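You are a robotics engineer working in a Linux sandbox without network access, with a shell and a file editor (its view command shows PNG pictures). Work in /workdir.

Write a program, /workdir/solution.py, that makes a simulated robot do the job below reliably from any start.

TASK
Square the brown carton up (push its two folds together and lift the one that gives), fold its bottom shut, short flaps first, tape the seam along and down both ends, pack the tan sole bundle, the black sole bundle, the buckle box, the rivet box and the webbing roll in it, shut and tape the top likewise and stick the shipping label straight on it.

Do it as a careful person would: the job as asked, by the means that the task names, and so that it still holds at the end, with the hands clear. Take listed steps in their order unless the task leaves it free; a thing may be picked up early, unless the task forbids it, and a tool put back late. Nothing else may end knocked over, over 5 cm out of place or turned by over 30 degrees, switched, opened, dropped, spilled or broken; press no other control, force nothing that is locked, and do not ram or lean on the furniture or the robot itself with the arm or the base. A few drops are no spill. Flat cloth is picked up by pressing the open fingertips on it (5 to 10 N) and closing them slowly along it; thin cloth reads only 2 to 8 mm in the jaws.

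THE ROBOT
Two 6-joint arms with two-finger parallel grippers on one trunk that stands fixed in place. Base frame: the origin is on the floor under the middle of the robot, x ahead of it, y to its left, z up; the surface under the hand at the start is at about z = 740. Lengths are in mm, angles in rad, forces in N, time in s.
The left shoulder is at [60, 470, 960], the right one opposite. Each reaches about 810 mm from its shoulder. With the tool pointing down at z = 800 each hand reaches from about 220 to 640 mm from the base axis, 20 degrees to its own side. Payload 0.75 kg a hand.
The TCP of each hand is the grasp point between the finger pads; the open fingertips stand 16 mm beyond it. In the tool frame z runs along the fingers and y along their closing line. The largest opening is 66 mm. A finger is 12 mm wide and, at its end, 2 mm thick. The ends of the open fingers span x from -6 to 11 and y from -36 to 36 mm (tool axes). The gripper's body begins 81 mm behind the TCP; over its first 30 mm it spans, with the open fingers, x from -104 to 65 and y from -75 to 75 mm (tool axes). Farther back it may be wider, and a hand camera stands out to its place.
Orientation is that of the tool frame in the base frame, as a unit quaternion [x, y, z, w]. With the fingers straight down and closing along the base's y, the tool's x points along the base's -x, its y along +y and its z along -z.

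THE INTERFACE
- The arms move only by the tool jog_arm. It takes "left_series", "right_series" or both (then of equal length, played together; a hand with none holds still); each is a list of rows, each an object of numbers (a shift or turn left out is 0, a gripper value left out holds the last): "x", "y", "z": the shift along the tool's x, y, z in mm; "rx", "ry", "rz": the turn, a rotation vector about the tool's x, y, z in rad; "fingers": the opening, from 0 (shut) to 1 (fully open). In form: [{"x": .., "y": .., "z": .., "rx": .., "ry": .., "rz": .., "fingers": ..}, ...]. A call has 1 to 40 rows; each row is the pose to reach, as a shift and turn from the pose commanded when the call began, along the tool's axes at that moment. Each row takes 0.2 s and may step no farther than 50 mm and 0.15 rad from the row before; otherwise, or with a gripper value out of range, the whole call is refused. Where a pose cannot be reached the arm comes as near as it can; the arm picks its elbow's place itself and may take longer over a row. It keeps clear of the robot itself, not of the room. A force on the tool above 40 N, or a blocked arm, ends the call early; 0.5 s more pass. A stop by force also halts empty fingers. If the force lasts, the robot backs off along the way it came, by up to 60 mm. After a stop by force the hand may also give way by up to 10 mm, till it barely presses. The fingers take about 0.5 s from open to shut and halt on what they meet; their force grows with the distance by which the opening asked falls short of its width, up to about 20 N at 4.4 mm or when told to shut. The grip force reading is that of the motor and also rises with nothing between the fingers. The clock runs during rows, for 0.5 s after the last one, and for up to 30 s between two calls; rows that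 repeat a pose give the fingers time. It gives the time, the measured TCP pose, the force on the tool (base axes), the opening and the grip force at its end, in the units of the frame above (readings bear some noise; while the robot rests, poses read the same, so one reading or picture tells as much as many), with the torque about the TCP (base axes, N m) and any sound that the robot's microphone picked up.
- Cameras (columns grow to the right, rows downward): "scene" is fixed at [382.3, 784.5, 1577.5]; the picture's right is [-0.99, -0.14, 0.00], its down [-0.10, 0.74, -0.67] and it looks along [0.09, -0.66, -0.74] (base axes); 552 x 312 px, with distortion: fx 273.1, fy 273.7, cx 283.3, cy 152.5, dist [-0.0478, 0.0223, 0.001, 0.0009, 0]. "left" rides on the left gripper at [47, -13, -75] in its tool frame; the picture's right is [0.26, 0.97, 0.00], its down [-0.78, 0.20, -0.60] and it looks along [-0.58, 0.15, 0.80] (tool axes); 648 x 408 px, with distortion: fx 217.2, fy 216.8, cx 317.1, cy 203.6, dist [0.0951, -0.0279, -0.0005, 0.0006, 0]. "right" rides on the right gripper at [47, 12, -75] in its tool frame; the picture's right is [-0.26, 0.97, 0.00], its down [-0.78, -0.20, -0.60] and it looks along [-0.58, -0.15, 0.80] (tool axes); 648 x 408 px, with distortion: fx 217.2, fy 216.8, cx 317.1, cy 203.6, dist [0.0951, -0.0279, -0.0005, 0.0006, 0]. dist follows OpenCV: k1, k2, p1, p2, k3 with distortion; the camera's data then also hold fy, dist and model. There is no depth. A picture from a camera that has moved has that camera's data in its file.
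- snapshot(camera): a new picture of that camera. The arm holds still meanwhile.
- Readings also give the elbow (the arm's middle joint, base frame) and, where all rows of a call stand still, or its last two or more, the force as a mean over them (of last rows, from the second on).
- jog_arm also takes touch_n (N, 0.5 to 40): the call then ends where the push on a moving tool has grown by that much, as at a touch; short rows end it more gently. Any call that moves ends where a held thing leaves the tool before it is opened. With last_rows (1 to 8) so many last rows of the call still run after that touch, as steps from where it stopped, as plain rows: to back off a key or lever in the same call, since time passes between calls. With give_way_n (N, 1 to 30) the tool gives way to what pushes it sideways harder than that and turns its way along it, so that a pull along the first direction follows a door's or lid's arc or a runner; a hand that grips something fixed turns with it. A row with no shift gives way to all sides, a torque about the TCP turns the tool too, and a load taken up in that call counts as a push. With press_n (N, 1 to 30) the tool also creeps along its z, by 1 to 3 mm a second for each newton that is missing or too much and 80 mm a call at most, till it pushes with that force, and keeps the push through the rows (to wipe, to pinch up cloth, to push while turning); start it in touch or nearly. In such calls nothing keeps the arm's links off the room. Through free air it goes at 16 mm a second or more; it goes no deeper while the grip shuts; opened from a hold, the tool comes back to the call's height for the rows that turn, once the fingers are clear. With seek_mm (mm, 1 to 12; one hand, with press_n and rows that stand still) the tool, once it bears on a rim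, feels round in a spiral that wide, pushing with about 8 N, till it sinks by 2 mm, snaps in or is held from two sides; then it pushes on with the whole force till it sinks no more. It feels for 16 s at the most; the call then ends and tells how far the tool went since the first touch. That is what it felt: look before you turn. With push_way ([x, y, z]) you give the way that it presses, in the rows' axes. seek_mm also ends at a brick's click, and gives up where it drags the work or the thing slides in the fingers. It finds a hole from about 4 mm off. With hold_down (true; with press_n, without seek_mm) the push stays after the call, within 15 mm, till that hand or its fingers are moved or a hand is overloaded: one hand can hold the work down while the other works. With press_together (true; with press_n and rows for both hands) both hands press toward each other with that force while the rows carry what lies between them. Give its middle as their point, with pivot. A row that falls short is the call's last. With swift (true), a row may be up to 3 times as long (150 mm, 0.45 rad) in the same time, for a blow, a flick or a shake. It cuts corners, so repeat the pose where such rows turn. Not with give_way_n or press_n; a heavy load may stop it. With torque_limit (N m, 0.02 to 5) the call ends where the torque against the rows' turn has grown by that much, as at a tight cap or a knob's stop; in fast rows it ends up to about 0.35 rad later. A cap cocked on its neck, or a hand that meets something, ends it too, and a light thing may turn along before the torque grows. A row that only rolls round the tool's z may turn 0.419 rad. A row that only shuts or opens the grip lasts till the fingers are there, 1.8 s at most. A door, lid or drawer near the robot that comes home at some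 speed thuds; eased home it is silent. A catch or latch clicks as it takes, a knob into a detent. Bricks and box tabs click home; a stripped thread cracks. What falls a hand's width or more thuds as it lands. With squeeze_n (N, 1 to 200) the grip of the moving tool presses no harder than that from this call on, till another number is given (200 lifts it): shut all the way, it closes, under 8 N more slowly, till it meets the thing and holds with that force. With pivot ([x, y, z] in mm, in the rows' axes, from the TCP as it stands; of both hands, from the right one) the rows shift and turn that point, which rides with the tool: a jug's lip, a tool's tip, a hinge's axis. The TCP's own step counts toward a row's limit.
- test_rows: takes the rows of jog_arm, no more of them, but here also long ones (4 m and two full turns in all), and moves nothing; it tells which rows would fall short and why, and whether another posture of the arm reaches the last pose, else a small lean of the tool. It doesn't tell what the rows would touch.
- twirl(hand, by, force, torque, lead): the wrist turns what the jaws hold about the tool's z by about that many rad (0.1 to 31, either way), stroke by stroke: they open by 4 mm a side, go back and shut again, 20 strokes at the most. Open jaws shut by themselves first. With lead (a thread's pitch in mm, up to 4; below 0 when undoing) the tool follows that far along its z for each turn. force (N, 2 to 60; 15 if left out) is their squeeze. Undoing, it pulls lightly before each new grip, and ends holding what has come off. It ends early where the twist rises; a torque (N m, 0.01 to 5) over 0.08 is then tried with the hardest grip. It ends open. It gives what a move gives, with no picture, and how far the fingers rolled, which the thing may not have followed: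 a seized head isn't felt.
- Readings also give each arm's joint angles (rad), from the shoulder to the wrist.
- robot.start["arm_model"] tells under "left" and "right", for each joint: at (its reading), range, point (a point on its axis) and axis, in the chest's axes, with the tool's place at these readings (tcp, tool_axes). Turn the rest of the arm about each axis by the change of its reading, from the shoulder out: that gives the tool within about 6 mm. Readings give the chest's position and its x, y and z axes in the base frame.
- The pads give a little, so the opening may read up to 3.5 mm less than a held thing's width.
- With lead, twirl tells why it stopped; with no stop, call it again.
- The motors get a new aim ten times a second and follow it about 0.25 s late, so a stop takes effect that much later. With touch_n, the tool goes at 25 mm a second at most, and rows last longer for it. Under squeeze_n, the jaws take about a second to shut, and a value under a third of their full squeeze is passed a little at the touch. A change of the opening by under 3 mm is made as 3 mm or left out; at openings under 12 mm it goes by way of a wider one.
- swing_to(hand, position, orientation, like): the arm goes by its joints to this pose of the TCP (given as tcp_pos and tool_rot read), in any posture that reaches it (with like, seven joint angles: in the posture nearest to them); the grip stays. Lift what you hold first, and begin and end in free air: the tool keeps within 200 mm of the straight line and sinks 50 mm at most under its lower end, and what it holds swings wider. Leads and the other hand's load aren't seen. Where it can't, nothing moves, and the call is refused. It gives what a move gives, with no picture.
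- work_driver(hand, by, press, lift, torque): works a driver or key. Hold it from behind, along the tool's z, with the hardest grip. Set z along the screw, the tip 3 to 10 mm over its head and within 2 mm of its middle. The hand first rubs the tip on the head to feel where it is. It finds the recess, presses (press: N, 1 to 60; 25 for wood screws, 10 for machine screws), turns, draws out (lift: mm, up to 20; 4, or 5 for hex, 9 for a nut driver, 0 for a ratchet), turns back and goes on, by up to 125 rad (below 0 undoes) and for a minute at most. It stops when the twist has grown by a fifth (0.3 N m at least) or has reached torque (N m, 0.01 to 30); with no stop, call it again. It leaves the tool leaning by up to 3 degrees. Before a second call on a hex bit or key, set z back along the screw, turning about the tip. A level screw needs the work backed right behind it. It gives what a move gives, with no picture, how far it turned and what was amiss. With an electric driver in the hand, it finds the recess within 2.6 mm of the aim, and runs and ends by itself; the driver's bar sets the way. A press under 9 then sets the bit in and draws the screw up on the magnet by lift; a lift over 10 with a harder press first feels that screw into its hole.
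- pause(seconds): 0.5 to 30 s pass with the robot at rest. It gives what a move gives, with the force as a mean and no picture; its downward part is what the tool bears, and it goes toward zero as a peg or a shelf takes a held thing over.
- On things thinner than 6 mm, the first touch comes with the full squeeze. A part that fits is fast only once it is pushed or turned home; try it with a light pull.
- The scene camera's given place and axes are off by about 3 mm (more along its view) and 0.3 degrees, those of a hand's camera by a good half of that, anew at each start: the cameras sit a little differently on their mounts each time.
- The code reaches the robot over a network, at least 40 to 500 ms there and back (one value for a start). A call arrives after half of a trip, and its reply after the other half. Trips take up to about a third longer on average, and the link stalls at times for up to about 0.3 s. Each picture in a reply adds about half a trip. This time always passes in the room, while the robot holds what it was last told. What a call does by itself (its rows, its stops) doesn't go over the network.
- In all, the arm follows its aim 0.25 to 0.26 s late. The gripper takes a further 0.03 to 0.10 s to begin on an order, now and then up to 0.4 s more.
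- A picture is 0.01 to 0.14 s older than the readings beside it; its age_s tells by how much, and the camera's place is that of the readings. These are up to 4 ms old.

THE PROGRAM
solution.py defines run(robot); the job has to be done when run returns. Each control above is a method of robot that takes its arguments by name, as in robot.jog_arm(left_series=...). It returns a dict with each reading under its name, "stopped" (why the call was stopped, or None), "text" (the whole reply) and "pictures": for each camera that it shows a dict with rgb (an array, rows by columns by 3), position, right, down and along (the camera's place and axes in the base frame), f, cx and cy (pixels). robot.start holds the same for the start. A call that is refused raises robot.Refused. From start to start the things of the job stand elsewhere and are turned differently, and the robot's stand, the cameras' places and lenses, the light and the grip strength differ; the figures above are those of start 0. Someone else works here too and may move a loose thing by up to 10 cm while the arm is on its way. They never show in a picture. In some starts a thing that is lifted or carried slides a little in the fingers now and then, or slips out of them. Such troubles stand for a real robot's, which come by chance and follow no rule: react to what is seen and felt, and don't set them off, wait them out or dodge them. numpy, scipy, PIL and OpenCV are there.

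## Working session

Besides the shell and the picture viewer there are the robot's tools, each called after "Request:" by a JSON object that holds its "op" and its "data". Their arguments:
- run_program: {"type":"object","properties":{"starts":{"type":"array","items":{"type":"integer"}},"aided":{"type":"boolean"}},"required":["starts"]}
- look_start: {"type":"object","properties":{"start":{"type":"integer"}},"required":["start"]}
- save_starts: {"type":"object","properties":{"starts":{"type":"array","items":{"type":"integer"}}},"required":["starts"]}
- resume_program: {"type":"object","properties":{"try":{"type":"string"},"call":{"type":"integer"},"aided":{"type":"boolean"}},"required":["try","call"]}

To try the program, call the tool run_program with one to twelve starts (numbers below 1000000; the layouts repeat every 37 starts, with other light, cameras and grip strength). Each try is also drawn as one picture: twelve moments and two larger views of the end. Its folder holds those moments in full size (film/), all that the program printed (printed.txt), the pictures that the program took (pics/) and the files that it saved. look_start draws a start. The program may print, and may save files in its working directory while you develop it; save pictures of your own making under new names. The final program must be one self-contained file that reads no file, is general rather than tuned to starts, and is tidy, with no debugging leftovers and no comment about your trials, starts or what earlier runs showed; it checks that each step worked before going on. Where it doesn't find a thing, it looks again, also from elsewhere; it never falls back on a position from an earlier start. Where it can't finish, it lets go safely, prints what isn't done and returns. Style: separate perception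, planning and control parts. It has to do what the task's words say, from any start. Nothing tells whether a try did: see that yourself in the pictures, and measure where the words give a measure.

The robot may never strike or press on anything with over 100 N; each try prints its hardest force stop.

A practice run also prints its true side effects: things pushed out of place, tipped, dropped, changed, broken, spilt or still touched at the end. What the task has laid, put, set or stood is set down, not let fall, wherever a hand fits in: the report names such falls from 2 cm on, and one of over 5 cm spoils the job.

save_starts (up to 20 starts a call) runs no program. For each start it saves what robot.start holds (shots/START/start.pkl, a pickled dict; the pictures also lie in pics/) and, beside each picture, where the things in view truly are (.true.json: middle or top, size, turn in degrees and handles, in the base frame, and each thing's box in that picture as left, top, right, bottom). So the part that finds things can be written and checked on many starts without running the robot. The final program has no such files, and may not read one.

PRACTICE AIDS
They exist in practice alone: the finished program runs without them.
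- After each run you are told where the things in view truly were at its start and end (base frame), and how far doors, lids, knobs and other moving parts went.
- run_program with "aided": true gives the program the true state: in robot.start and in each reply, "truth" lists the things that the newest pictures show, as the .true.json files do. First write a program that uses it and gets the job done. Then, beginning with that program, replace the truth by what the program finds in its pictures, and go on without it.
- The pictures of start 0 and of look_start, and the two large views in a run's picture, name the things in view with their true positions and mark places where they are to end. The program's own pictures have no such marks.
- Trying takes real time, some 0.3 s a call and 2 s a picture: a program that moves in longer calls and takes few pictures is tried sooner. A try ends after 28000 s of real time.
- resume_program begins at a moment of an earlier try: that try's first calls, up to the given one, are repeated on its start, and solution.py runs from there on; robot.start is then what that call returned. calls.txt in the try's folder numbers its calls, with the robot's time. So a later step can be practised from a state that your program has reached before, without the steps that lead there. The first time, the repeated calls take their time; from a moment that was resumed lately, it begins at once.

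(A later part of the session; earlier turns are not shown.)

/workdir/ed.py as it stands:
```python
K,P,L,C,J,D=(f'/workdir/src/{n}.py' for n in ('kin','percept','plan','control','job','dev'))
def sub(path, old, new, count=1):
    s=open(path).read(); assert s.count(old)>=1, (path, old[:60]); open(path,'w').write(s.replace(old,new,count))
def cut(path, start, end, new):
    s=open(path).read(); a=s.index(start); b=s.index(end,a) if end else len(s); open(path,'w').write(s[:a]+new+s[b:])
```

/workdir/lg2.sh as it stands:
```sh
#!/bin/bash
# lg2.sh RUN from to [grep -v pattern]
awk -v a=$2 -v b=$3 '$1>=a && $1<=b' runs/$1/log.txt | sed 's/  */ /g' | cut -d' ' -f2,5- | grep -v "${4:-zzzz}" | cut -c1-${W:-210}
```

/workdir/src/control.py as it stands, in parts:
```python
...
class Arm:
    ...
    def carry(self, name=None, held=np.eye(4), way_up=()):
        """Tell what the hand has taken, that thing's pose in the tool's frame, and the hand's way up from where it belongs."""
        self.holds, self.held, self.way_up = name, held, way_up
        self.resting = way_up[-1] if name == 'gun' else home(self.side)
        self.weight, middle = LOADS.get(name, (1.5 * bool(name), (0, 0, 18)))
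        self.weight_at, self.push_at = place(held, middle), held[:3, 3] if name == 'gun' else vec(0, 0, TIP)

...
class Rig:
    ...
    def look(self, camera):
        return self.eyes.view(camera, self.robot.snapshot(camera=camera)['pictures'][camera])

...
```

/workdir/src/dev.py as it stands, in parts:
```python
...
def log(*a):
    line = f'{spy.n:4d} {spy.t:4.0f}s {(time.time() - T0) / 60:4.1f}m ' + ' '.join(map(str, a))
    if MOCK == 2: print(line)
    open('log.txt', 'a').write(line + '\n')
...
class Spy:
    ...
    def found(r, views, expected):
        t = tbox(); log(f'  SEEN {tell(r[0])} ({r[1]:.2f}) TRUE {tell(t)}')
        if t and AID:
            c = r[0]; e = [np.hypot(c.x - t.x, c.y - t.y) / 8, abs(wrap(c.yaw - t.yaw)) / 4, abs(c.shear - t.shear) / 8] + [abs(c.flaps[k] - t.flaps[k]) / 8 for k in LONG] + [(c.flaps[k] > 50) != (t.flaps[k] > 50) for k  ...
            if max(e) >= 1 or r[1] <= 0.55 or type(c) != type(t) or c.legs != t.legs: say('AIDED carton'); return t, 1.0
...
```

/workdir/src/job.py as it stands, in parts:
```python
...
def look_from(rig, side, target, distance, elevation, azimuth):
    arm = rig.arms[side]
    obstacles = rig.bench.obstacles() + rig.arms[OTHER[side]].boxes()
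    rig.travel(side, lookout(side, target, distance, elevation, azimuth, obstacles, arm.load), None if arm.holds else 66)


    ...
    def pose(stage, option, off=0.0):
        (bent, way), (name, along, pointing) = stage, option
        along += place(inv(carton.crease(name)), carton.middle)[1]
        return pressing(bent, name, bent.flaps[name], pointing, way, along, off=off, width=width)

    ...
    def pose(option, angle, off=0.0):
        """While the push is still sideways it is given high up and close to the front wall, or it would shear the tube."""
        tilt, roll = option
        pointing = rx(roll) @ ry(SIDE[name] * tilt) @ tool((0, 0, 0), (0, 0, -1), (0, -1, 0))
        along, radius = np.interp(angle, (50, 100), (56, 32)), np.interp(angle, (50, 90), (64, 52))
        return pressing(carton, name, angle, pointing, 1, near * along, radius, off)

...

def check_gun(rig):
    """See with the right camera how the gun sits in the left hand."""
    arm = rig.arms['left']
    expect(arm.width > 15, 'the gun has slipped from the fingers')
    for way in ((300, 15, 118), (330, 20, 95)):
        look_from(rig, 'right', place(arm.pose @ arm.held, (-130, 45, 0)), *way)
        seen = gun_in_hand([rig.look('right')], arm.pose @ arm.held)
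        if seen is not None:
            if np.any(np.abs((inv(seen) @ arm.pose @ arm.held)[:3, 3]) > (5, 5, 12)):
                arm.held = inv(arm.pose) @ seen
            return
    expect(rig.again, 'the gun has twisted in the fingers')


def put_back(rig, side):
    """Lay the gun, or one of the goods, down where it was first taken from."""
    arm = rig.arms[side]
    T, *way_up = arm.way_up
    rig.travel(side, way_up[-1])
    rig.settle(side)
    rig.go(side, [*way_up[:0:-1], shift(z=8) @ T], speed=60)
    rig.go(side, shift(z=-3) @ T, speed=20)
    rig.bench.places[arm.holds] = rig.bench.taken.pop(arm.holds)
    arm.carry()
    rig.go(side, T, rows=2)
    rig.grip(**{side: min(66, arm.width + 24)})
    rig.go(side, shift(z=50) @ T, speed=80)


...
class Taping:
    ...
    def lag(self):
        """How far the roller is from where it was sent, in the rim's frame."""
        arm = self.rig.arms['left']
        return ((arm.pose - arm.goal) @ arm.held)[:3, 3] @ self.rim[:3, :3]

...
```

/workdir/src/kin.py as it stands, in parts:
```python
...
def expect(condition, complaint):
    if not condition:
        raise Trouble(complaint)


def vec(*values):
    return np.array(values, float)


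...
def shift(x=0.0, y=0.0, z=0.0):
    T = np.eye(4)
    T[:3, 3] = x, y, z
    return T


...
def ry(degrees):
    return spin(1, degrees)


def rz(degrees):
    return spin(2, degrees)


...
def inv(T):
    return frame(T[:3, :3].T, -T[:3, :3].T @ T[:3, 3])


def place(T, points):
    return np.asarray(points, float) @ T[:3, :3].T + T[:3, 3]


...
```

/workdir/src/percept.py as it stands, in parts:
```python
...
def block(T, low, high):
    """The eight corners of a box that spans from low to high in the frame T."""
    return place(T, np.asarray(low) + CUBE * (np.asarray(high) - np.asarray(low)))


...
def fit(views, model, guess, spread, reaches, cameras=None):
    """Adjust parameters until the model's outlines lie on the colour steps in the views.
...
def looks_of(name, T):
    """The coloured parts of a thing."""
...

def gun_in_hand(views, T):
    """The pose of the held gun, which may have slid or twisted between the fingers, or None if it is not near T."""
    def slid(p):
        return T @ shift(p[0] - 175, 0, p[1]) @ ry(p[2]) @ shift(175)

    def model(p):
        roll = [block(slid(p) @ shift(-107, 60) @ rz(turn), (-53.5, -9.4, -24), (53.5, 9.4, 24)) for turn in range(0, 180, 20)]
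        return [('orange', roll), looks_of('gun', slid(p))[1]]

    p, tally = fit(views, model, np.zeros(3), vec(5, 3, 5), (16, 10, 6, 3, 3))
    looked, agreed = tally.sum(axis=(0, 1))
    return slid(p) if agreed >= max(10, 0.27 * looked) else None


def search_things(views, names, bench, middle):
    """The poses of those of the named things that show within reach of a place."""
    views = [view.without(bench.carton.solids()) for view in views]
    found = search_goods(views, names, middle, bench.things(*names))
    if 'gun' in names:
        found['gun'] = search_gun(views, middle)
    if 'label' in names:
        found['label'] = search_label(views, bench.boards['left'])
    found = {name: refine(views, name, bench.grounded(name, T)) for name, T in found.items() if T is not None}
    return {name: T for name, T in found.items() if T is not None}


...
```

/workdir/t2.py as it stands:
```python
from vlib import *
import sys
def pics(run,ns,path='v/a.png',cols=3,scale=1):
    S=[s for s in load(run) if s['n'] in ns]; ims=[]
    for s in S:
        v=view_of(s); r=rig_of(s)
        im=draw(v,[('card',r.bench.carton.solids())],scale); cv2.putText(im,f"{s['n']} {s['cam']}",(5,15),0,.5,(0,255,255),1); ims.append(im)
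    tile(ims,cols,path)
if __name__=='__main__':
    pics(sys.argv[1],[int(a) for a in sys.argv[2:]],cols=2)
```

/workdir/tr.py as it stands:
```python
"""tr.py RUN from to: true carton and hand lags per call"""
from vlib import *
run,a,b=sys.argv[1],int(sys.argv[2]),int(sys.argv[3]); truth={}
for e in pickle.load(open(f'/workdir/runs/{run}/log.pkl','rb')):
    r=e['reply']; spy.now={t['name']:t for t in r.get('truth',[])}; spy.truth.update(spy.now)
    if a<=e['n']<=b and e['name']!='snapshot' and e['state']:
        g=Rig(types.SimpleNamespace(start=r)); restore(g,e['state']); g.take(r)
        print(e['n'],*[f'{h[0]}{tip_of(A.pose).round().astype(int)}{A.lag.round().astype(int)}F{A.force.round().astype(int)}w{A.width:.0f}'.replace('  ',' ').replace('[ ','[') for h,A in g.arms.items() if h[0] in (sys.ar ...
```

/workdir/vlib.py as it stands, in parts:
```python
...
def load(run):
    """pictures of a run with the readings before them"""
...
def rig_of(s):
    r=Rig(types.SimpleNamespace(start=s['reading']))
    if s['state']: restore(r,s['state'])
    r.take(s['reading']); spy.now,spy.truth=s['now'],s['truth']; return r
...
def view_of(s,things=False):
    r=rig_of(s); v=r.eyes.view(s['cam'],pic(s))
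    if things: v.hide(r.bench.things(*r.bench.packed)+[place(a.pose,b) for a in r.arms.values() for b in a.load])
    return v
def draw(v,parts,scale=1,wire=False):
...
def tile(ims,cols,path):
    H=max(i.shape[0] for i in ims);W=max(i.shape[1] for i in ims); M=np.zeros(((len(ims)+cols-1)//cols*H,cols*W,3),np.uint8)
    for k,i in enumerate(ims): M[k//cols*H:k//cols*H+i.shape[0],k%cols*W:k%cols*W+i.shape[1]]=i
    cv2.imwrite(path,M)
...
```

```bash
cd /workdir && for s in 233 224 223; do echo == $s; W=175 ./lg2.sh 086_start$s 225 285 'share\|refine\|turn' | grep -A22 "gun \[" | head -22; done
```

```text
== 233
241 INHAND gun [-2. 1. -1.] tilt 85 w 21.6
242 done L 386,-13 h47.4 sh90 f51 l87 b51 r87
244 gun [-2. 0. 2.] TRUE -3 -1
259 roller [-126. 0. -43.] lean 0 lag[-1. 0. 0.] F[-6. -8. -3.] w21.6 TRUE [-128. 18. -38.] lean -0 L 394,-15 h50.6 sh90 f90 l90 b90 r90
260 !! heard: rip
260 roller [-109. -3. -43.] lean -1 lag[17. -3. 0.] F[-9. -4. -4.] w22.6 TRUE [-126. 12. -41.] lean 3 L 394,-15 h50.7 sh90 f90 l90 b90 r90
261 !! heard: rip
261 roller [-106. -7. -15.] lean -1 lag[20. -7. 5.] F[-6. -0. -7.] w22.8 TRUE [-125. 10. -14.] lean 4 L 394,-15 h50.7 sh90 f90 l90 b90 r90
262 !! heard: rip
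262 roller [-99. -11. 10.] lean -2 lag[ 27. -11. 8.] F[ 1. 4. -6.] w22.6 TRUE [-114. 7. 11.] lean 2 L 394,-15 h50.7 sh90 f90 l90 b90 r90
263 roller [-101. -5. 19.] lean 3 lag[11. -5. 1.] F[-5. -6. -1.] w21.6 TRUE [-106. 13. 22.] lean 4 L 394,-15 h50.7 sh90 f90 l90 b90 r90
264 roller [-95. -1. 20.] lean 5 lag[ 1. -1. 1.] F[-6. -8. -2.] w21.6 TRUE [-101. 16. 23.] lean 5 L 394,-15 h50.7 sh90 f90 l90 b90 r90
265 roller [-97. 2. 12.] lean 6 lag[-1. 2. -3.] F[-3. -5. 3.] w21.6 TRUE [-100. 17. 16.] lean 5 L 394,-15 h50.7 sh90 f90 l90 b90 r90
266 roller [-78. 4. 13.] lean 6 lag[-8. 4. -2.] F[-4. -6. 3.] w21.6 TRUE [-83. 17. 15.] lean 7 L 393,-14 h50.6 sh90 f90 l90 b90 r90
273 !! heard: snap, rip, rip, rip
273 roller [90. 4. 11.] lean 35 lag[ 0. 4. -3.] F[-3. 4. -0.] w21.6 TRUE [87. 6. 14.] lean 34 L 393,-14 h50.6 sh90 f90 l90 b90 r90
274 !! heard: rip
274 roller [111. 3. 11.] lean 59 lag[ 3. 3. -4.] F[-2. 2. 1.] w21.6 TRUE [106. 2. 14.] lean 59 L 393,-14 h50.6 sh90 f90 l90 b90 r90
275 roller [126. 2. 4.] lean 72 lag[ 6. 2. -7.] F[-3. 6. -3.] w21.6 TRUE [123. -0. 6.] lean 72 L 393,-14 h50.6 sh90 f90 l90 b90 r90
276 roller [135. -1. -6.] lean 76 lag[ 1. -1. 6.] F[ 0. -1. -2.] w21.6 TRUE [132. -2. -5.] lean 76 L 393,-14 h50.6 sh90 f90 l90 b90 r90
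277 roller [131. -1. -11.] lean 77 lag[ 5. -1. 1.] F[ 5. -5. -6.] w21.6 TRUE [126. -3. -8.] lean 77 L 393,-14 h50.6 sh90 f90 l90 b90 r90
278 !! heard: rip
== 224
240 INHAND gun [ 1. -6. -2.] tilt 84 w 21.8
241 done L 378,-11 h48.3 sh90 f51 l87 b50 r87
243 gun [3. 0. 3.] TRUE 0 3
257 roller [-126. 0. -44.] lean 0 lag[-1. 0. -1.] F[-6. -7. -3.] w21.8 TRUE [-131. 15. -43.] lean 0 L 385,-11 h51.2 sh90 f90 l90 b90 r90
258 !! heard: rip
258 roller [-106. -6. -42.] lean -1 lag[19. -6. 1.] F[-6. -4. -5.] w22.5 TRUE [-124. 8. -44.] lean 3 L 385,-11 h51.2 sh90 f90 l90 b90 r90
259 !! heard: rip
259 roller [-103. -9. -14.] lean -2 lag[23. -9. 6.] F[-5. -1. -7.] w22.8 TRUE [-125. 6. -18.] lean 3 L 385,-11 h51.2 sh90 f90 l90 b90 r90
260 !! heard: rip
260 roller [-101. -11. 10.] lean -2 lag[ 24. -11. 8.] F[ 1. 3. -6.] w22.8 TRUE [-123. 5. 5.] lean 3 L 385,-11 h51.2 sh90 f90 l90 b90 r90
261 roller [-102. -5. 19.] lean 3 lag[10. -5. 1.] F[-6. -7. -3.] w21.8 TRUE [-109. 11. 17.] lean 4 L 385,-11 h51.2 sh90 f90 l90 b90 r90
262 roller [-96. 0. 19.] lean 5 lag[0. 0. 0.] F[-6. -7. -2.] w21.8 TRUE [-100. 14. 18.] lean 5 L 385,-11 h51.2 sh90 f90 l90 b90 r90
263 roller [-96. 0. 17.] lean 5 lag[-0. 0. 3.] F[-3. -6. 4.] w21.8 TRUE [-103. 14. 15.] lean 5 L 385,-11 h51.2 sh90 f90 l90 b90 r90
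264 roller [-77. 4. 17.] lean 6 lag[-7. 4. 3.] F[-5. -4. 3.] w21.8 TRUE [-83. 16. 16.] lean 6 L 385,-11 h51.0 sh90 f90 l90 b90 r90
271 !! heard: snap, rip, rip, rip, rip
271 roller [90. 3. 16.] lean 34 lag[0. 3. 1.] F[-2. 4. 0.] w21.8 TRUE [85. 4. 14.] lean 34 L 385,-11 h51.2 sh90 f90 l90 b90 r90
272 !! heard: rip
272 roller [109. 4. 12.] lean 59 lag[ 1. 4. -3.] F[-2. 4. 0.] w21.8 TRUE [99. -0. 15.] lean 60 L 385,-11 h51.2 sh90 f90 l90 b90 r90
273 roller [125. 3. 8.] lean 72 lag[ 5. 3. -3.] F[-3. 4. -2.] w21.8 TRUE [118. -3. 10.] lean 73 L 385,-11 h51.2 sh90 f90 l90 b90 r90
274 INHAND gun [ 7. -3. -0.] tilt 91 w 21.8
274 roller [134. 0. -5.] lean 76 lag[1. 0. 7.] F[-0. 0. -2.] w21.8 TRUE [127. -4. -5.] lean 76 L 385,-11 h51.2 sh90 f90 l90 b90 r90
275 roller [133. -0. -9.] lean 77 lag[ 8. -0. 3.] F[ 6. -5. -6.] w21.8 TRUE [127. -4. -10.] lean 76 L 385,-11 h51.2 sh90 f90 l90 b90 r90
== 223
251 INHAND gun [ 3. -2. 3.] tilt 90 w 21.8
251 roller [130. -1. -10.] lean 77 lag[ 4. -1. 2.] F[ 5. -5. -6.] w21.8 TRUE [127. 0. -12.] lean 76 L 386,-15 h47.8 sh90 f90 l90 b90 r90
252 !! heard: rip
252 roller [128. 1. -10.] lean 76 lag[2. 1. 2.] F[11. -5. -6.] w21.8 TRUE [127. 1. -18.] lean 74 L 386,-15 h47.8 sh90 f90 l90 b90 r90
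253 !! heard: rip
253 roller [127. 2. -32.] lean 76 lag[1. 2. 4.] F[ 9. -0. -1.] w21.8 TRUE [127. 0. -39.] lean 73 L 386,-15 h47.9 sh90 f90 l90 b90 r90
254 roller [127. 2. -39.] lean 76 lag[1. 2. 3.] F[ 8. 0. -1.] w21.8 TRUE [127. 0. -47.] lean 73 L 386,-15 h47.9 sh90 f90 l90 b90 r90
255 roller [120. -0. -38.] lean 51 lag[-5. -0. 4.] F[ 6. -6. -6.] w22.2 TRUE [127. 0. -46.] lean 46 L 386,-15 h47.8 sh90 f90 l90 b90 r90
256 !! heard: snap
256 roller [120. -0. -38.] lean 43 lag[-6. -0. 6.] F[ 7. -5. -5.] w22.2 TRUE [129. 1. -45.] lean 38 L 386,-15 h47.8 sh90 f90 l90 b90 r90
257 roller [157. 1. -36.] lean 42 lag[-1. 1. 7.] F[-3. 5. -4.] w21.8 TRUE [162. 1. -41.] lean 39 L 386,-15 h47.8 sh90 f90 l90 b90 r90
259 > put_back left
267 grip l tip[425 294 768] lag[ 2 -1 2] F[ 0 0 -2] w46
268 done L 385,-16 h47.7 sh90 f90 l90 b90 r90
274 SEEN L 386,-14 h48.2 sh90 f86 l90 b87 r90 (0.90) TRUE L 385,-16 h47.7 sh90 f90 l90 b90 r90
274 tape 0.8 0.9 0.6 0.7 0.7 0.7 0.7 0.7 0.7 0.7 0.6 0.7 0.7 0.3 0.3
274 tape 0.8 0.9 0.6 0.7 0.7 0.7 0.7 0.7 0.7 0.7 0.6 0.7 0.7 0.3 0.3
274 > flip
274 flip to U 380,-45 h90.0 sh90 f0 l0 b0 r0 {'left': ('left', 1, -1, (25, -35), -8), 'right': ('right', 1, -1, (25, -35), -8)} 0.71
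```

```bash
cd /workdir && cat > t34.py <<'E'
import glob,re,sys
for f in sorted(sum([glob.glob('runs/'+a+'/log.txt') for a in sys.argv[1:]],[])):
    L=[l for l in open(f) if 'INHAND' not in l]; out=[]
    for i,l in enumerate(L):
        m=re.search(r'roller \[ *(-?\d+)\. .*lean (\d+) lag.*?(TRUE \[.*?\])',l)
        if m and 80<int(m[1])<100 and 30<int(m[2])<40:
            j=i-1
            while 'roller' not in L[j]: j-=1
            pre=re.search(r'TRUE (\[.*?\]) lean (\S+) (.)',L[j])
            out.append(('SNAP ' if 'snap' in L[i-1] else 'ok ')+(re.sub(r'\s+',' ',pre[1]).replace('.','')+pre[2]+pre[3] if pre else '?'))
    print(f[5:-8],' | '.join(out))
E
python t34.py '083_*' '084_*' '085_*' '086_*'; python tr.py 086_start233 248 273 r
```

```text
083_start117 ok [-81 10 16]6L | ok [-82 3 15]6U | ok [-79 3 15]6U
083_start118 ok [-75 7 15]5L | ok [-79 3 14]6U
083_start120 ok [-81 5 15]6L
083_start125 ok [-74 1 16]5L | ok [-77 2 15]6U
083_start129 
083_start130 ok [-78 7 15]5L | ok [-79 3 15]6U
083_start133 ok [-78 8 16]6L | ok [-77 3 15]6U
083_start139 ok [-75 7 15]6L | ok [-78 3 15]5U
084_start157 ok [-79 4 16]6L | ok [-82 3 15]6U
084_start160 ok [-82 7 15]6L
084_start166 ok [-84 4 15]6L | ok [-79 3 15]6U
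084_start171 ok [-79 6 16]6L
084_start177 ok [-79 7 15]6L
084_start179 ok [-79 -1 15]5L | ok [-83 4 16]6L
084_start182 ok [-85 8 16]6L
084_start183 ok [-77 5 16]5L
085_start160 ok [-78 8 16]5L | ok [-78 1 14]5U
085_start166 
085_start171 
085_start182 ok [-86 6 16]6L | ok [-81 2 16]6L | ok [-79 1 14]5U
085_start183 ok [-79 6 16]6L
085_start201 ok [ 75 73 -25]48L | ok [-74 3 15]5L | ok [-77 3 14]5U | ok [-75 1 14]5U
085_start204 ok [-83 6 15]6L | ok [-78 4 15]5U
085_start207 ok [-84 11 15]7L | ok [-77 -1 15]6U | ok [-80 4 15]6U
085_start212 ok [-79 -37 15]6L | ok [-73 2 15]5U
085_start215 ok [-83 6 15]7L
085_start218 ok [-79 5 15]7L | ok [-84 2 15]6U
085_start221 ok [-75 10 15]5L | ok [-82 1 15]6U
086_start166 ok [-83 9 16]6L
086_start183 ok [-82 12 16]6L | ok [-79 2 15]6U
086_start212 ok [-81 13 15]5L
086_start221 ok [-84 12 15]6L | ok [-81 4 15]6U
086_start222 SNAP [-83 17 16]6L | ok [-75 4 16]5L | ok [-79 5 15]6U
086_start223 ok [-81 11 16]6L | ok [-82 5 15]6U
086_start224 SNAP [-83 16 16]6L | ok [-80 5 15]5L | ok [-78 2 14]5U
086_start225 SNAP [-81 16 16]5L | ok [-78 3 16]6L | ok [-74 2 14]5U
086_start226 ok [-85 12 16]6L | ok [-79 4 14]5U
086_start229 ok [-82 10 16]5L | ok [-77 4 14]5U
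086_start232 SNAP [-85 22 16]5L | ok [-77 8 15]5L | SNAP [-83 0 14]7U
086_start233 SNAP [-83 17 15]7L | ok [-79 4 16]6L | ok [-80 3 15]6U
248 r[429 37 995][0 -1 -1]F[5 6 0]w66 L 385,-13 h47.4 sh90 f51 l87 b51 r87
251 r[427 39 964][-2 1 9]F[2 0 4]w66 L 385,-13 h47.3 sh90 f53 l87 b54 r88
252 r[430 37 950][1 -1 12]F[-6 -4 3]w66 L 392,-14 h50.3 sh90 f69 l88 b68 r88
253 r[429 39 941][0 1 15]F[-1 1 7]w66 L 394,-15 h50.6 sh90 f76 l89 b76 r89
254 r[429 35 926][0 -3 0]F[2 1 16]w66 L 394,-15 h50.6 sh90 f90 l90 b90 r90
255 r[430 34 925][1 -4 -1]F[0 0 17]w66 L 394,-15 h50.6 sh90 f90 l90 b90 r90
256 r[430 35 927][1 -3 1]F[0 1 16]w66 L 394,-15 h50.6 sh90 f90 l90 b90 r90
257 r[430 35 927][1 -3 1]F[1 1 17]w66 L 394,-15 h50.6 sh90 f90 l90 b90 r90
258 r[430 35 927][1 -3 1]F[0 0 17]w66 L 394,-15 h50.6 sh90 f90 l90 b90 r90
259 r[430 35 927][1 -3 1]F[1 1 17]w66 L 394,-15 h50.6 sh90 f90 l90 b90 r90
260 r[430 35 927][1 -3 1]F[-1 0 17]w66 L 394,-15 h50.7 sh90 f90 l90 b90 r90
261 r[430 35 927][1 -3 1]F[0 0 17]w66 L 394,-15 h50.7 sh90 f90 l90 b90 r90
262 r[430 35 927][1 -3 1]F[0 0 18]w66 L 394,-15 h50.7 sh90 f90 l90 b90 r90
263 r[430 35 927][1 -3 1]F[0 0 17]w66 L 394,-15 h50.7 sh90 f90 l90 b90 r90
264 r[430 35 927][1 -3 1]F[0 0 17]w66 L 394,-15 h50.7 sh90 f90 l90 b90 r90
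265 r[430 34 927][1 -4 1]F[0 0 17]w66 L 394,-15 h50.7 sh90 f90 l90 b90 r90
266 r[430 34 927][1 -4 1]F[0 1 16]w66 L 393,-14 h50.6 sh90 f90 l90 b90 r90
267 r[431 34 933][2 -4 -1]F[3 2 -2]w66 L 393,-14 h50.6 sh90 f90 l90 b90 r90
268 r[509 -55 951][1 -2 5]F[-8 -4 0]w66 L 393,-14 h50.6 sh90 f90 l90 b90 r90
269 r[438 -89 974][-1 0 0]F[5 3 0]w0 L 393,-14 h50.6 sh90 f90 l90 b90 r90
270 r[416 -69 939][0 0 3]F[1 1 2]w0 L 393,-14 h50.6 sh90 f90 l90 b90 r90
271 r[416 -69 928][-1 0 4]F[1 1 2]w0 L 393,-14 h50.6 sh90 f90 l90 b90 r90
272 r[416 -69 926][-1 0 2]F[0 1 16]w0 L 393,-14 h50.6 sh90 f90 l90 b90 r90
273 r[416 -69 926][-1 0 2]F[0 0 17]w0 L 393,-14 h50.6 sh90 f90 l90 b90 r90
```

```bash
cd /workdir && grep -n "^def fit(" -B1 -A48 src/percept.py; grep -n "^def looks_of" -A22 src/percept.py; grep -n "^def boxes_of" -A14 src/percept.py; cat > t35.py <<'E'
from vlib import *
def gun_model(T):
    roll=[block(T @ shift(-107, 60) @ rz(turn), (-53.5, -9.4, -24), (53.5, 9.4, 24)) for turn in range(0, 180, 20)]
    return [('orange', roll), looks_of('gun', T)[1]]
if __name__=='__main__':
  ims=[]
  for s in load(sys.argv[1]):
    if s['n'] in map(int,sys.argv[2:]):
        r=rig_of(s); v=view_of(s); a=r.arms['left']; ims.append(draw(v,gun_model(a.pose@a.held),1))
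  tile(ims,2,'v/a.png')
E
python t35.py 086_start232 690 692 803 805
```

```text
225-
226:def fit(views, model, guess, spread, reaches, cameras=None):
227-    """Adjust parameters until the model's outlines lie on the colour steps in the views.
228-
229-    `model(p)` lists (colour, boxes); `cameras(p)`, if given, lists the views' poses.  The parameters are
230-    expected within `spread` of zero.  Returns them and, for each view and part, how many outline points were looked at and how many agree."""
231-    p = np.array(guess, float)
232-    for reach in reaches:
233-        parts, marks = model(p), []
234-        for v, view in enumerate(views):
235-            view.pose = cameras(p)[v] if cameras else view.pose
236-            for k, (colour, solids) in enumerate(parts):
237-                pairs, share, normal = view.outline(solids)
238-                if len(pairs):
239-                    pixels = view.project(along_edges(np.concatenate(solids), pairs, share))[0]
240-                    found, clear = view.find_steps(colour, pixels, normal, reach)
241-                    marks.append((v, k, len(pairs), pairs[clear], share[clear], normal[clear], found[clear]))
242-
243-        def misses(p):
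244-            corners = [np.concatenate(solids) for _, solids in model(p)]
245-            poses = cameras(p) if cameras else [None] * len(views)
246-            return [((views[v].project(along_edges(corners[k], pairs, share), poses[v])[0] - found) * normal).sum(axis=1)
247-                    for v, k, _, pairs, share, normal, found in marks] + [np.zeros(0)]
248-
249-        for _ in range(2):
250-            miss = np.concatenate(misses(p))
251-            slopes = np.column_stack([(np.concatenate(misses(p + d)) - miss) * 100 for d in np.diag(spread) / 100])
252-            move, scale = np.zeros(len(p)), max(0.7, reach / 6)
253-            for _ in range(8):
254-                weight = 0.2 / (1 + ((miss + slopes @ move) / scale) ** 2) ** 2 / scale ** 2
255-                move = -np.linalg.solve(slopes.T @ (slopes * weight[:, None]) + np.eye(len(p)),
256-                                        slopes.T @ (weight * miss) + p / spread)
257-            p = p + move * spread
258-    tally = np.zeros((len(views), len(parts), 2))
259-    for (v, k, count, *_), miss in zip(marks, misses(p)):
260-        tally[v, k] = count, (np.abs(miss) < 2).sum()
261-    for v, view in enumerate(views):
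262-        view.pose = cameras(p)[v] if cameras else view.pose
263-    return p, tally
264-
265-
266-# The carton's frame: origin under the middle of its front wall's outside; x from the bottom to the top
267-# opening, y along that wall towards the fold it shares with the left wall, z into the tube.
268-CARD, LENGTH, WIDTH, HEIGHT, FLAP = 3.5, 220.0, 160.0, 101.0, 80.0
269-WALLS, LONG, SHORT = ('front', 'left', 'back', 'right'), ('front', 'back'), ('right', 'left')
270-
271-
272-def wall_frames(shear):
273-    """For each wall a frame on the middle of its inner face (y along it, z into the tube) and its span."""
274-    side = vec(0, -WIDTH * cos(shear), WIDTH * sin(shear))
418:def looks_of(name, T):
419-    """The coloured parts of a thing."""
420-    if name in BOARD_SIZES:
421-        return [('board', [board_solid(name, T)])]
422-    if name == 'flat':
423-        return [('board', [place(T @ shift(y=WIDTH / 2), plate) for plate in FLAT.values()])]
424-    if name == 'edge':
425-        return [('table', [block(T, (0, -500, -0.1), (12, 500, 0))])]
426-    if name == 'gun':
427-        return [('red', [disc(T @ shift(-107, 60, 25), 35.7)]), ('red', [block(T, (-293, 23, -16.5), (-166, 43, 16.5))])]
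428-    if name == 'label':
429-        return [('white', boxes_of(name, T))]
430-    colour, middle, (length, width), height = MARKS[name]
431-    if length == width:
432-        return [(colour, [disc(T @ shift(z=z), width / 2) for z in (2, height)])]
433-    return [(colour, [block(T @ shift(*middle), (-length / 2, -width / 2, 1), (length / 2, width / 2, height))])]
434-
435-
436-def moved_by(T, change):
437-    """A pose shifted and turned on the table."""
438-    return shift(*change[:2]) @ T @ rz(change[2])
439-
440-
406:def boxes_of(name, T):
407-    """Boxes round one of the goods, the label or the gun.
408-
409-    The frame of the first two lies under their middle, x along their length.  The gun's lies in the middle of its
410-    roller, x towards its nose, y towards the roll, z along the axles."""
411-    if name == 'gun':
412-        return [block(T, (-160, 27, -29), (-54, 95, 29)), block(T, (-141, 8, -29), (-73, 114, 29)),
413-                block(T, (-54, -14, -29), (12, 45, 29)), block(T, (-296, 21, -17), (-160, 45, 17))]
414-    length, width, height = (*LABEL_SIZE, 0.1) if name == 'label' else GOODS[name]
415-    return [block(T, (-length / 2, -width / 2, 0), (length / 2, width / 2, height))]
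416-
417-
418-def looks_of(name, T):
419-    """The coloured parts of a thing."""
420-    if name in BOARD_SIZES:
```

View /workdir/v/a.png

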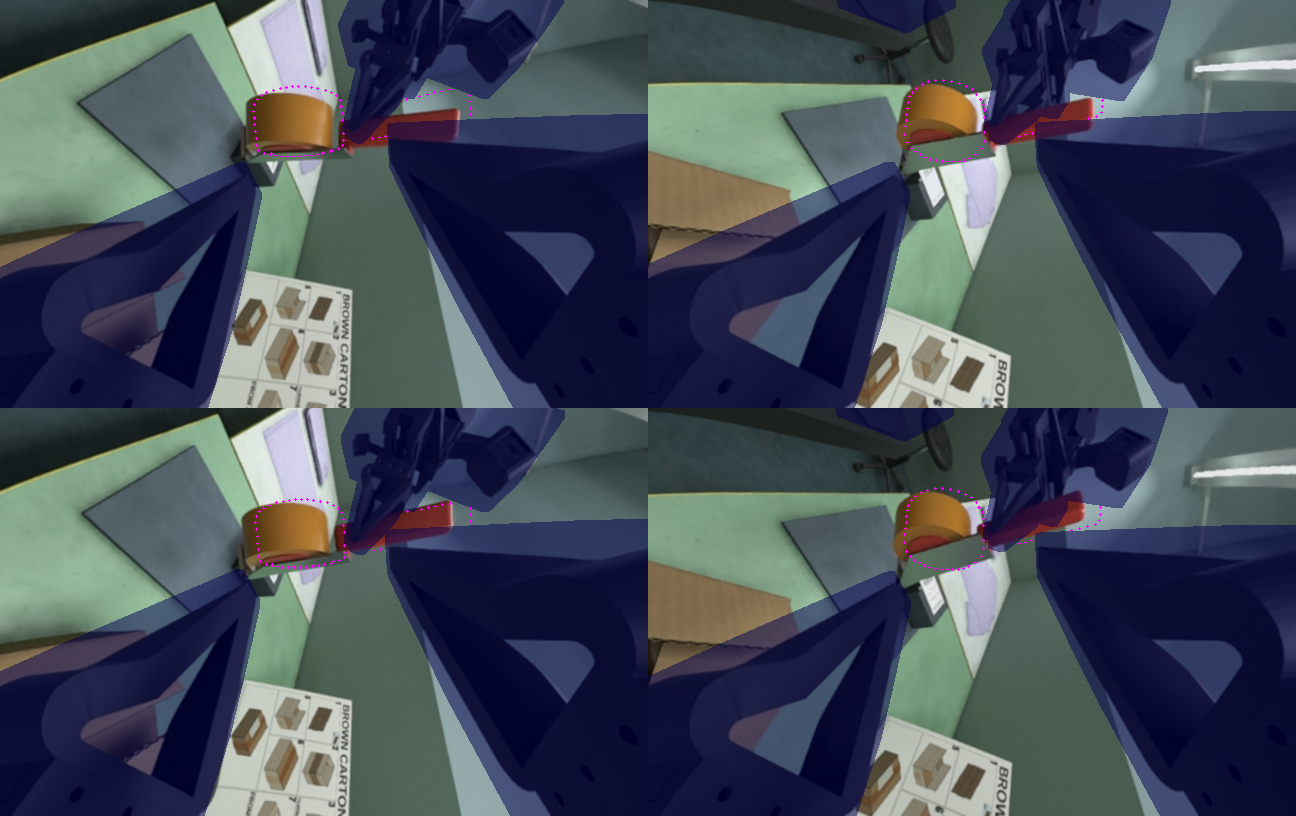

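```bash
cd /workdir && cat > t36.py <<'E'
from vlib import *
import re
def attempt(views,T):
    def slid(p): return T @ shift(p[0] - 175, 0, p[1]) @ ry(p[2]) @ shift(175)
    def model(p):
        roll = [block(slid(p) @ shift(-107, 60) @ rz(turn), (-53.5, -9.4, -24), (53.5, 9.4, 24)) for turn in range(0, 180, 20)]
        return [('orange', roll), looks_of('gun', slid(p))[1]]
    p, tally = fit(views, model, np.zeros(3), vec(5, 3, 5), (16, 10, 6, 3, 3))
    looked, agreed = tally.sum(axis=(0, 1))
    return agreed,looked,slid(p),tally[0]
def desc(T,U):
    D=inv(T)@U; return f'{D[0,3]:.0f},{D[2,3]:.0f},{np.degrees(np.arctan2(D[0,2],D[0,0])):.0f}'
for run in sorted(sum([glob.glob('runs/'+a) for a in sys.argv[1:]],[])):
    ns=[int(l.split()[0]) for l in open(run+'/log.txt') if re.search(r'm +gun (\[|None)',l)]
    for s in load(run[5:]):
        if s['n'] in ns:
            r=rig_of(s); v=view_of(s); a=r.arms['left']; T=a.pose@a.held
            t=s['now'].get('red tape gun'); c,h=place(inv(T),t['centre']),place(inv(T),t['handles'][0])
            tw=np.degrees(np.arctan2(h[2]-c[2],c[0]-h[0]))
            R=[attempt([v],T@shift(x-175)@ry(k)@shift(175)) for x in (0,12,24,-12) for k in (0,7,-7)]; b=max(R,key=lambda r:r[0])
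            print(run[5:],s['n'],f'TRUE {c[0]+141:.0f},{c[2]+(c[2]-h[2])*141/93:.0f},{tw:.0f} | one {desc(T,R[0][2])} {R[0][0]:.0f}/{R[0][1]:.0f} | multi {desc(T,b[2])} {b[0]:.0f}/{b[1]:.0f}',b[3].astype(int).tolist())
E
python t36.py '086_*' '085_start218' '085_start20[17]' 2>&1
```

```text
085_start201 267 TRUE -2,-12,5 | one -2,-7,2 25/70 | multi 1,-13,5 31/70 [[60, 23], [10, 8]]
085_start201 305 TRUE -1,-14,6 | one -2,-8,2 24/69 | multi 2,-15,5 32/69 [[58, 25], [11, 7]]
085_start201 464 TRUE -1,-11,5 | one -0,-7,2 25/72 | multi 2,-15,6 34/73 [[59, 25], [14, 9]]
085_start201 838 TRUE 0,-10,5 | one 1,-6,2 27/70 | multi 4,-11,4 31/71 [[59, 25], [12, 6]]
085_start201 907 TRUE -2,-8,3 | one 2,-10,3 36/75 | multi 2,-10,3 36/75 [[62, 25], [13, 11]]
085_start207 256 TRUE -1,3,-0 | one 2,3,-1 46/77 | multi 2,3,-1 46/77 [[62, 35], [15, 11]]
085_start207 646 TRUE -2,2,0 | one -0,2,-1 44/72 | multi -0,2,-1 44/72 [[58, 31], [14, 13]]
085_start207 747 TRUE -4,4,-1 | one -2,3,-2 37/75 | multi -4,2,-2 41/68 [[52, 25], [16, 16]]
085_start207 818 TRUE -1,2,0 | one 1,3,-1 43/68 | multi 1,3,-1 46/70 [[58, 35], [12, 11]]
085_start218 243 TRUE -0,-4,1 | one 1,-0,1 32/65 | multi 1,-0,1 32/65 [[54, 23], [11, 9]]
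085_start218 342 TRUE -0,-3,-0 | one 3,1,0 37/76 | multi 3,1,0 37/76 [[62, 26], [14, 11]]
085_start218 701 TRUE 15,1,-1 | one 0,-1,0 10/72 | multi 20,3,-1 39/82 [[61, 25], [21, 14]]
085_start218 703 TRUE 16,-1,-0 | one 0,-6,2 6/58 | multi 16,7,-3 38/71 [[54, 31], [17, 7]]
085_start218 736 TRUE 17,1,-1 | one 0,0,-0 10/74 | multi 21,5,-1 40/82 [[60, 25], [22, 15]]
085_start218 738 TRUE 17,1,-1 | one 0,-5,2 5/56 | multi 18,6,-2 37/65 [[50, 29], [15, 8]]
085_start218 795 TRUE 18,3,-2 | one 0,5,-2 11/74 | multi 22,5,-2 40/84 [[62, 25], [22, 15]]
085_start218 797 TRUE 17,1,-1 | one 0,-1,1 5/58 | multi 19,2,-0 44/67 [[51, 32], [16, 12]]
086_start166 249 TRUE 0,5,-0 | one -1,6,-1 32/65 | multi -1,6,-1 32/65 [[55, 23], [10, 9]]
086_start183 263 TRUE -1,-3,-1 | one 3,4,-1 38/77 | multi 3,4,-1 38/77 [[61, 25], [16, 13]]
086_start183 643 TRUE 1,-14,3 | one 6,-9,3 34/75 | multi 6,-9,3 40/76 [[60, 32], [16, 8]]
086_start212 246 TRUE 0,-2,0 | one 6,2,-0 38/77 | multi 6,2,-0 38/77 [[59, 30], [18, 8]]
086_start221 276 TRUE -0,-1,0 | one -2,11,-3 23/72 | multi -3,13,-4 25/73 [[57, 25], [16, 0]]
086_start221 678 TRUE -1,2,-0 | one 3,6,-1 35/71 | multi 3,6,-1 35/71 [[60, 26], [11, 9]]
086_start222 247 TRUE -0,-2,0 | one 1,3,-0 36/70 | multi 1,3,-0 36/70 [[59, 26], [11, 10]]
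086_start222 314 TRUE -2,-4,0 | one 1,2,-0 40/70 | multi 1,2,-0 40/70 [[58, 28], [12, 12]]
086_start222 719 TRUE -0,-5,1 | one 4,2,-0 36/72 | multi 4,2,-0 36/72 [[60, 27], [12, 9]]
086_start223 219 TRUE -0,-1,-0 | one 1,3,-1 43/75 | multi 1,3,-1 43/75 [[61, 31], [14, 12]]
086_start223 588 TRUE 0,-2,1 | one 3,1,0 39/74 | multi 3,1,0 39/74 [[59, 31], [15, 8]]
086_start224 243 TRUE 0,3,0 | one 3,3,-0 34/78 | multi 3,3,-0 34/78 [[64, 26], [14, 8]]
086_start224 316 TRUE -0,3,0 | one -2,1,0 27/68 | multi -2,1,0 27/68 [[57, 21], [11, 6]]
086_start224 689 TRUE -2,1,0 | one 2,1,-0 36/78 | multi 2,1,-0 36/78 [[62, 24], [16, 12]]
086_start225 275 TRUE -1,-2,-0 | one -0,10,-3 27/74 | multi 4,6,-1 37/72 [[61, 31], [11, 6]]
086_start225 346 TRUE 1,-5,-0 | one 1,5,-1 33/70 | multi 5,6,-1 42/80 [[62, 33], [18, 9]]
086_start225 737 TRUE 1,-3,-0 | one 2,5,-1 36/70 | multi 4,6,-1 41/69 [[57, 35], [12, 6]]
086_start226 253 TRUE -3,4,-0 | one 1,3,-1 38/74 | multi 1,3,-1 38/74 [[60, 29], [14, 9]]
086_start226 618 TRUE -1,5,-0 | one 2,4,-1 42/73 | multi 2,4,-1 42/73 [[60, 33], [13, 9]]
086_start229 282 TRUE -1,-2,-0 | one 3,1,-0 37/77 | multi 3,1,-0 37/77 [[62, 27], [15, 10]]
086_start229 691 TRUE 1,-4,1 | one 3,2,-0 40/75 | multi 3,2,-0 40/75 [[61, 33], [14, 7]]
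086_start232 240 TRUE -1,2,1 | one 1,2,-0 35/71 | multi 1,2,-0 35/71 [[58, 22], [13, 13]]
086_start232 309 TRUE -0,4,0 | one -2,3,-1 30/64 | multi -2,3,-1 30/64 [[53, 22], [11, 8]]
086_start232 690 TRUE 10,8,-5 | one 7,-1,0 14/77 | multi 9,29,-10 31/83 [[62, 20], [21, 11]]
086_start232 692 TRUE 10,10,-5 | one 9,-3,1 24/59 | multi 13,1,-1 36/67 [[52, 35], [15, 1]]
086_start232 766 TRUE 13,-3,2 | one 0,-8,2 12/72 | multi 17,-6,2 44/80 [[61, 26], [19, 18]]
086_start232 768 TRUE 13,-4,2 | one -0,-2,1 2/58 | multi 15,-0,0 39/72 [[54, 35], [18, 4]]
086_start232 803 TRUE 16,-0,1 | one 0,-4,2 7/69 | multi 19,-2,1 41/76 [[57, 26], [19, 15]]
086_start232 805 TRUE 16,-1,2 | one 0,-0,0 2/59 | multi 16,2,-1 33/69 [[52, 27], [17, 6]]
086_start233 244 TRUE -3,-1,0 | one -2,2,-0 35/67 | multi -2,2,-0 35/67 [[57, 27], [10, 8]]
086_start233 312 TRUE -2,-2,-0 | one -2,1,-0 34/70 | multi -2,1,-0 34/70 [[55, 22], [15, 12]]
086_start233 680 TRUE 0,0,-0 | one -1,1,-0 38/70 | multi -1,1,-0 38/70 [[57, 25], [13, 13]]
```

```bash
cd /workdir && python - <<'E'
from ed import *
cut(P,'def gun_in_hand(views, T):','def search_things(','''def gun_in_hand(views, T):
    """The pose of the held gun, which may have slid or twisted between the fingers, or None if it is not near T."""
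    def slid(start, p):
        return T @ shift(start[0] + p[0] - 175, 0, p[1]) @ ry(start[1] + p[2]) @ shift(175)

    def model(start, p):
        gun = slid(start, p)
        roll = [block(gun @ shift(-107, 60) @ rz(turn), (-53.5, -9.4, -24), (53.5, 9.4, 24)) for turn in range(0, 180, 20)]
        return [('orange', roll), looks_of('gun', gun)[1]]

    fits = [(start, *fit(views, partial(model, start), np.zeros(3), vec(5, 3, 5), (16, 10, 6, 3, 3)))
            for start in product((0, 12, -12, 24, 36), (0, 7, -7))]
    start, p, tally = max(fits, key=lambda found: found[2][..., 1].sum())
    looked, agreed = tally.sum(axis=(0, 1))
    return slid(start, p) if agreed >= max(10, 0.27 * looked) else None


''')
cut(J,'def check_gun(rig):','def put_back(','''def check_gun(rig):
    """See with the right camera how the gun sits in the left hand, and allow for it if it has slid."""
    arm, views = rig.arms['left'], []
    expect(arm.width > 15, 'the gun has slipped from the fingers')
    for way in ((300, 15, 118), (330, 20, 95)):
        look_from(rig, 'right', place(arm.pose @ arm.held, (-130, 45, 0)), *way)
        views.append(rig.look('right'))
        seen = gun_in_hand(views, arm.pose @ arm.held)
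        if seen is not None and np.all(np.abs((inv(seen) @ arm.pose @ arm.held)[:3, 3]) < (7, 5, 8)):
            return
    expect(seen is not None or rig.again, 'the gun has twisted in the fingers')
    if seen is not None:
        arm.carry('gun', inv(arm.pose) @ seen, [T @ arm.held @ inv(seen) @ arm.pose for T in arm.way_up])


''')
E
W=200 ./lg2.sh 086_start212 612 652 'share' | head -30; python t19.py 086_start212 gun 629 631 633 635 2>&1 | tail -3; cat t19.py; grep -n "^def search_gun" -A22 src/percept.py
```

```text
612 SEEN U 384,-15 h46.8 sh90 f50 l85 b51 r85 (0.83) TRUE U 386,-15 h46.3 sh90 f50 l87 b50 r87
612 > pick_up left gun
615 refine gun [-1, 1, 0, 0] from [-4, 0, 0, 0]
617 refine gun [-2, 0, 0, 0] from [-1, 1, 0, 0]
617 turn 20
617 turn 20
622 grip l tip[476 294 766] lag[-1 -1 0] F[-3 3 3] w22
623 INHAND gun [-44. -65. 238.] tilt 95 w 0.0
623 !! stopped in row 28 (left hand): the held thing left the tool; the commanded pose is now the measured one
623 TROUBLE a move was stopped: stopped in row 28 (left hand): the held thing left the tool; the commanded pose is now the measured one ['tape_seam', 'pick_up', 'go', 'move', 'play']
623 > recover
624 INHAND gun [-39. -72. 241.] tilt 96 w 0.0
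625 grip r tip[ 319 -249 930] lag[1 0 1] F[3 0 0] w66
627 held U 386,-15 h46.3 sh90 f50 l87 b50 r87 l tip[ 446 289 1013] lag[-1 -3 9] F[ 1 0 -2] w0 r tip[ 318 -293 952] lag[0 1 0] F[ 0 0 -4] w66
628 grip l tip[ 446 289 1013] lag[ 0 -3 10] F[ 0 1 -1] w16
629 done U 386,-15 h46.3 sh90 f50 l87 b50 r87
634 SEEN U 384,-15 h46.8 sh90 f51 l85 b51 r85 (0.82) TRUE U 386,-15 h46.3 sh90 f50 l87 b50 r87
634 > pick_up left gun
634 > look_for gun
650 TROUBLE the gun is not to be seen ['tape_seam', 'pick_up', 'home_in', 'look_for']
650 > recover
652 grip r tip[ 316 -248 927] lag[-1 1 -2] F[ 2 -1 -3] w66
    for im in (draw(v,[]),grey(2*v.colour(MARKS[name][0])-1)):
                                          ~~~~~^^^^^^
KeyError: 'gun'
"""t19.py RUN colour calls..: picture and colour map around a thing"""
from vlib import *
run,name=sys.argv[1],sys.argv[2]; ims=[]
for s in load(run):
    if s['n'] in map(int,sys.argv[3:]):
        v=view_of(s); T=tthing(name,s['truth']); px=v.project(boxes_of(name,T)[0])[0]; lo=np.maximum(px.min(0)-20,0).astype(int); hi=(px.max(0)+20).astype(int)
        for im in (draw(v,[]),grey(2*v.colour(MARKS[name][0])-1)):
            im=im[lo[1]:hi[1],lo[0]:hi[0]]
            if im.size: k=200/max(im.shape[:2]); ims.append(cv2.resize(im,None,fx=k,fy=k,interpolation=cv2.INTER_CUBIC))
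        q=v.project(place(T,[(30,0,36),(-30,0,36),(0,20,36),(0,0,36)]))[0][None]
        print(s['n'],'r',v.sample(v.r,q).round(2).tolist(),'b',v.sample(v.b,q).round(2).tolist(),'l',v.sample(v.light,q).round(1))
tile(ims,6,'v/a.png')
479:def search_gun(views, middle):
480-    """The gun's rough pose, from its round hub and its long handle, or None."""
481-    grid = patch(middle, 330, 4.0)
482-    hub, score = best_rectangle(evidence(views, 'red', GUN_Z + 25, grid), (62, 62), True, 14, (0, 30, 60), grid)
483-    votes = evidence(views, 'red', GUN_Z + 14, grid)
484-
485-    def handle(yaw):
486-        T = level(*hub[:2], yaw, GUN_Z) @ shift(107, -60)
487-        return votes[within(np.r_[place(T, (-230, 33, 0))[:2], yaw], (120, 20), grid)].mean(), T
488-
489-    filled, T = max((handle(yaw) for yaw in range(-180, 180, 3)), key=lambda found: found[0])
490-    return T if min(score, filled) > 0.2 else None
491-
492-
493-def search_label(views, board):
494-    """The label's rough pose on its feeder, x pointing away from the robot, or None."""
495-    middle = np.r_[board[:2, 3], heading(board)]
496-    grid = patch(middle, 220, 4.0)
497-    votes = cv2.morphologyEx(evidence(views, 'white', LABEL_Z, grid), cv2.MORPH_CLOSE, np.ones((7, 7)))
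498-    spot, score = best_rectangle(votes, LABEL_SIZE, within(middle, BOARD_SIZES['left'], grid), 12, range(-90, 90, 3), grid)
499-    return level(*spot, LABEL_Z) if score > 0.3 else None
500-
501-
```

```bash
cd /workdir && python t2.py 086_start212 632 633 634 636 638 640; python - <<'E'
import pickle
lg=pickle.load(open('/workdir/runs/086_start212/log.pkl','rb'))
for e in lg:
    if 620<e['n']<640:
        for t in e['reply'].get('truth',[]):
            if 'gun' in t['name']: print(e['n'],{k:v for k,v in t.items() if k not in('box','name')})
E
```

```text
621 {'centre': [511.0, 307.0, 778.0], 'size': [307.0, 125.0, 58.0], 'yaw': -5.0, 'tilt': 0, 'foot_top_z': [749.0, 807.0], 'handles': [[416.0, 299.0, 778.0]]}
622 {'centre': [511.0, 307.0, 778.0], 'size': [307.0, 125.0, 58.0], 'yaw': -5.0, 'tilt': 0, 'foot_top_z': [749.0, 807.0], 'handles': [[416.0, 299.0, 778.0]]}
623 {'centre': [318.0, 253.0, 782.0], 'size': [307.0, 125.0, 58.0], 'yaw': -8.0, 'tilt': 95, 'foot_top_z': [623.0, 942.0], 'handles': [[246.0, 267.0, 722.0]]}
624 {'centre': [318.0, 254.0, 782.0], 'size': [307.0, 125.0, 58.0], 'yaw': -7.0, 'tilt': 96, 'foot_top_z': [621.0, 943.0], 'handles': [[247.0, 266.0, 720.0]]}
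625 {'centre': [318.0, 254.0, 782.0], 'size': [307.0, 125.0, 58.0], 'yaw': -7.0, 'tilt': 96, 'foot_top_z': [621.0, 943.0], 'handles': [[247.0, 266.0, 720.0]]}
626 {'centre': [318.0, 254.0, 782.0], 'size': [307.0, 125.0, 58.0], 'yaw': -7.0, 'tilt': 96, 'foot_top_z': [621.0, 943.0], 'handles': [[247.0, 266.0, 720.0]]}
627 {'centre': [318.0, 254.0, 782.0], 'size': [307.0, 125.0, 58.0], 'yaw': -7.0, 'tilt': 96, 'foot_top_z': [621.0, 943.0], 'handles': [[247.0, 266.0, 720.0]]}
628 {'centre': [318.0, 254.0, 782.0], 'size': [307.0, 125.0, 58.0], 'yaw': -7.0, 'tilt': 96, 'foot_top_z': [621.0, 943.0], 'handles': [[247.0, 266.0, 720.0]]}
629 {'centre': [318.0, 254.0, 782.0], 'size': [307.0, 125.0, 58.0], 'yaw': -7.0, 'tilt': 96, 'foot_top_z': [621.0, 943.0], 'handles': [[247.0, 266.0, 720.0]]}
630 {'centre': [318.0, 254.0, 782.0], 'size': [307.0, 125.0, 58.0], 'yaw': -7.0, 'tilt': 96, 'foot_top_z': [621.0, 943.0], 'handles': [[247.0, 266.0, 720.0]]}
631 {'centre': [318.0, 254.0, 782.0], 'size': [307.0, 125.0, 58.0], 'yaw': -7.0, 'tilt': 96, 'foot_top_z': [621.0, 943.0], 'handles': [[247.0, 266.0, 720.0]]}
632 {'centre': [318.0, 254.0, 782.0], 'size': [307.0, 125.0, 58.0], 'yaw': -7.0, 'tilt': 96, 'foot_top_z': [621.0, 943.0], 'handles': [[247.0, 266.0, 720.0]]}
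633 {'centre': [318.0, 254.0, 782.0], 'size': [307.0, 125.0, 58.0], 'yaw': -7.0, 'tilt': 96, 'foot_top_z': [621.0, 943.0], 'handles': [[247.0, 266.0, 720.0]]}
634 {'centre': [318.0, 254.0, 782.0], 'size': [307.0, 125.0, 58.0], 'yaw': -7.0, 'tilt': 96, 'foot_top_z': [621.0, 943.0], 'handles': [[247.0, 266.0, 720.0]]}
635 {'centre': [318.0, 254.0, 782.0], 'size': [307.0, 125.0, 58.0], 'yaw': -7.0, 'tilt': 96, 'foot_top_z': [621.0, 943.0], 'handles': [[247.0, 266.0, 720.0]]}
636 {'centre': [318.0, 254.0, 782.0], 'size': [307.0, 125.0, 58.0], 'yaw': -7.0, 'tilt': 96, 'foot_top_z': [621.0, 943.0], 'handles': [[247.0, 266.0, 720.0]]}
637 {'centre': [318.0, 254.0, 782.0], 'size': [307.0, 125.0, 58.0], 'yaw': -7.0, 'tilt': 96, 'foot_top_z': [621.0, 943.0], 'handles': [[247.0, 266.0, 720.0]]}
638 {'centre': [318.0, 254.0, 782.0], 'size': [307.0, 125.0, 58.0], 'yaw': -7.0, 'tilt': 96, 'foot_top_z': [621.0, 943.0], 'handles': [[247.0, 266.0, 720.0]]}
639 {'centre': [318.0, 254.0, 782.0], 'size': [307.0, 125.0, 58.0], 'yaw': -7.0, 'tilt': 96, 'foot_top_z': [621.0, 943.0], 'handles': [[247.0, 266.0, 720.0]]}
```

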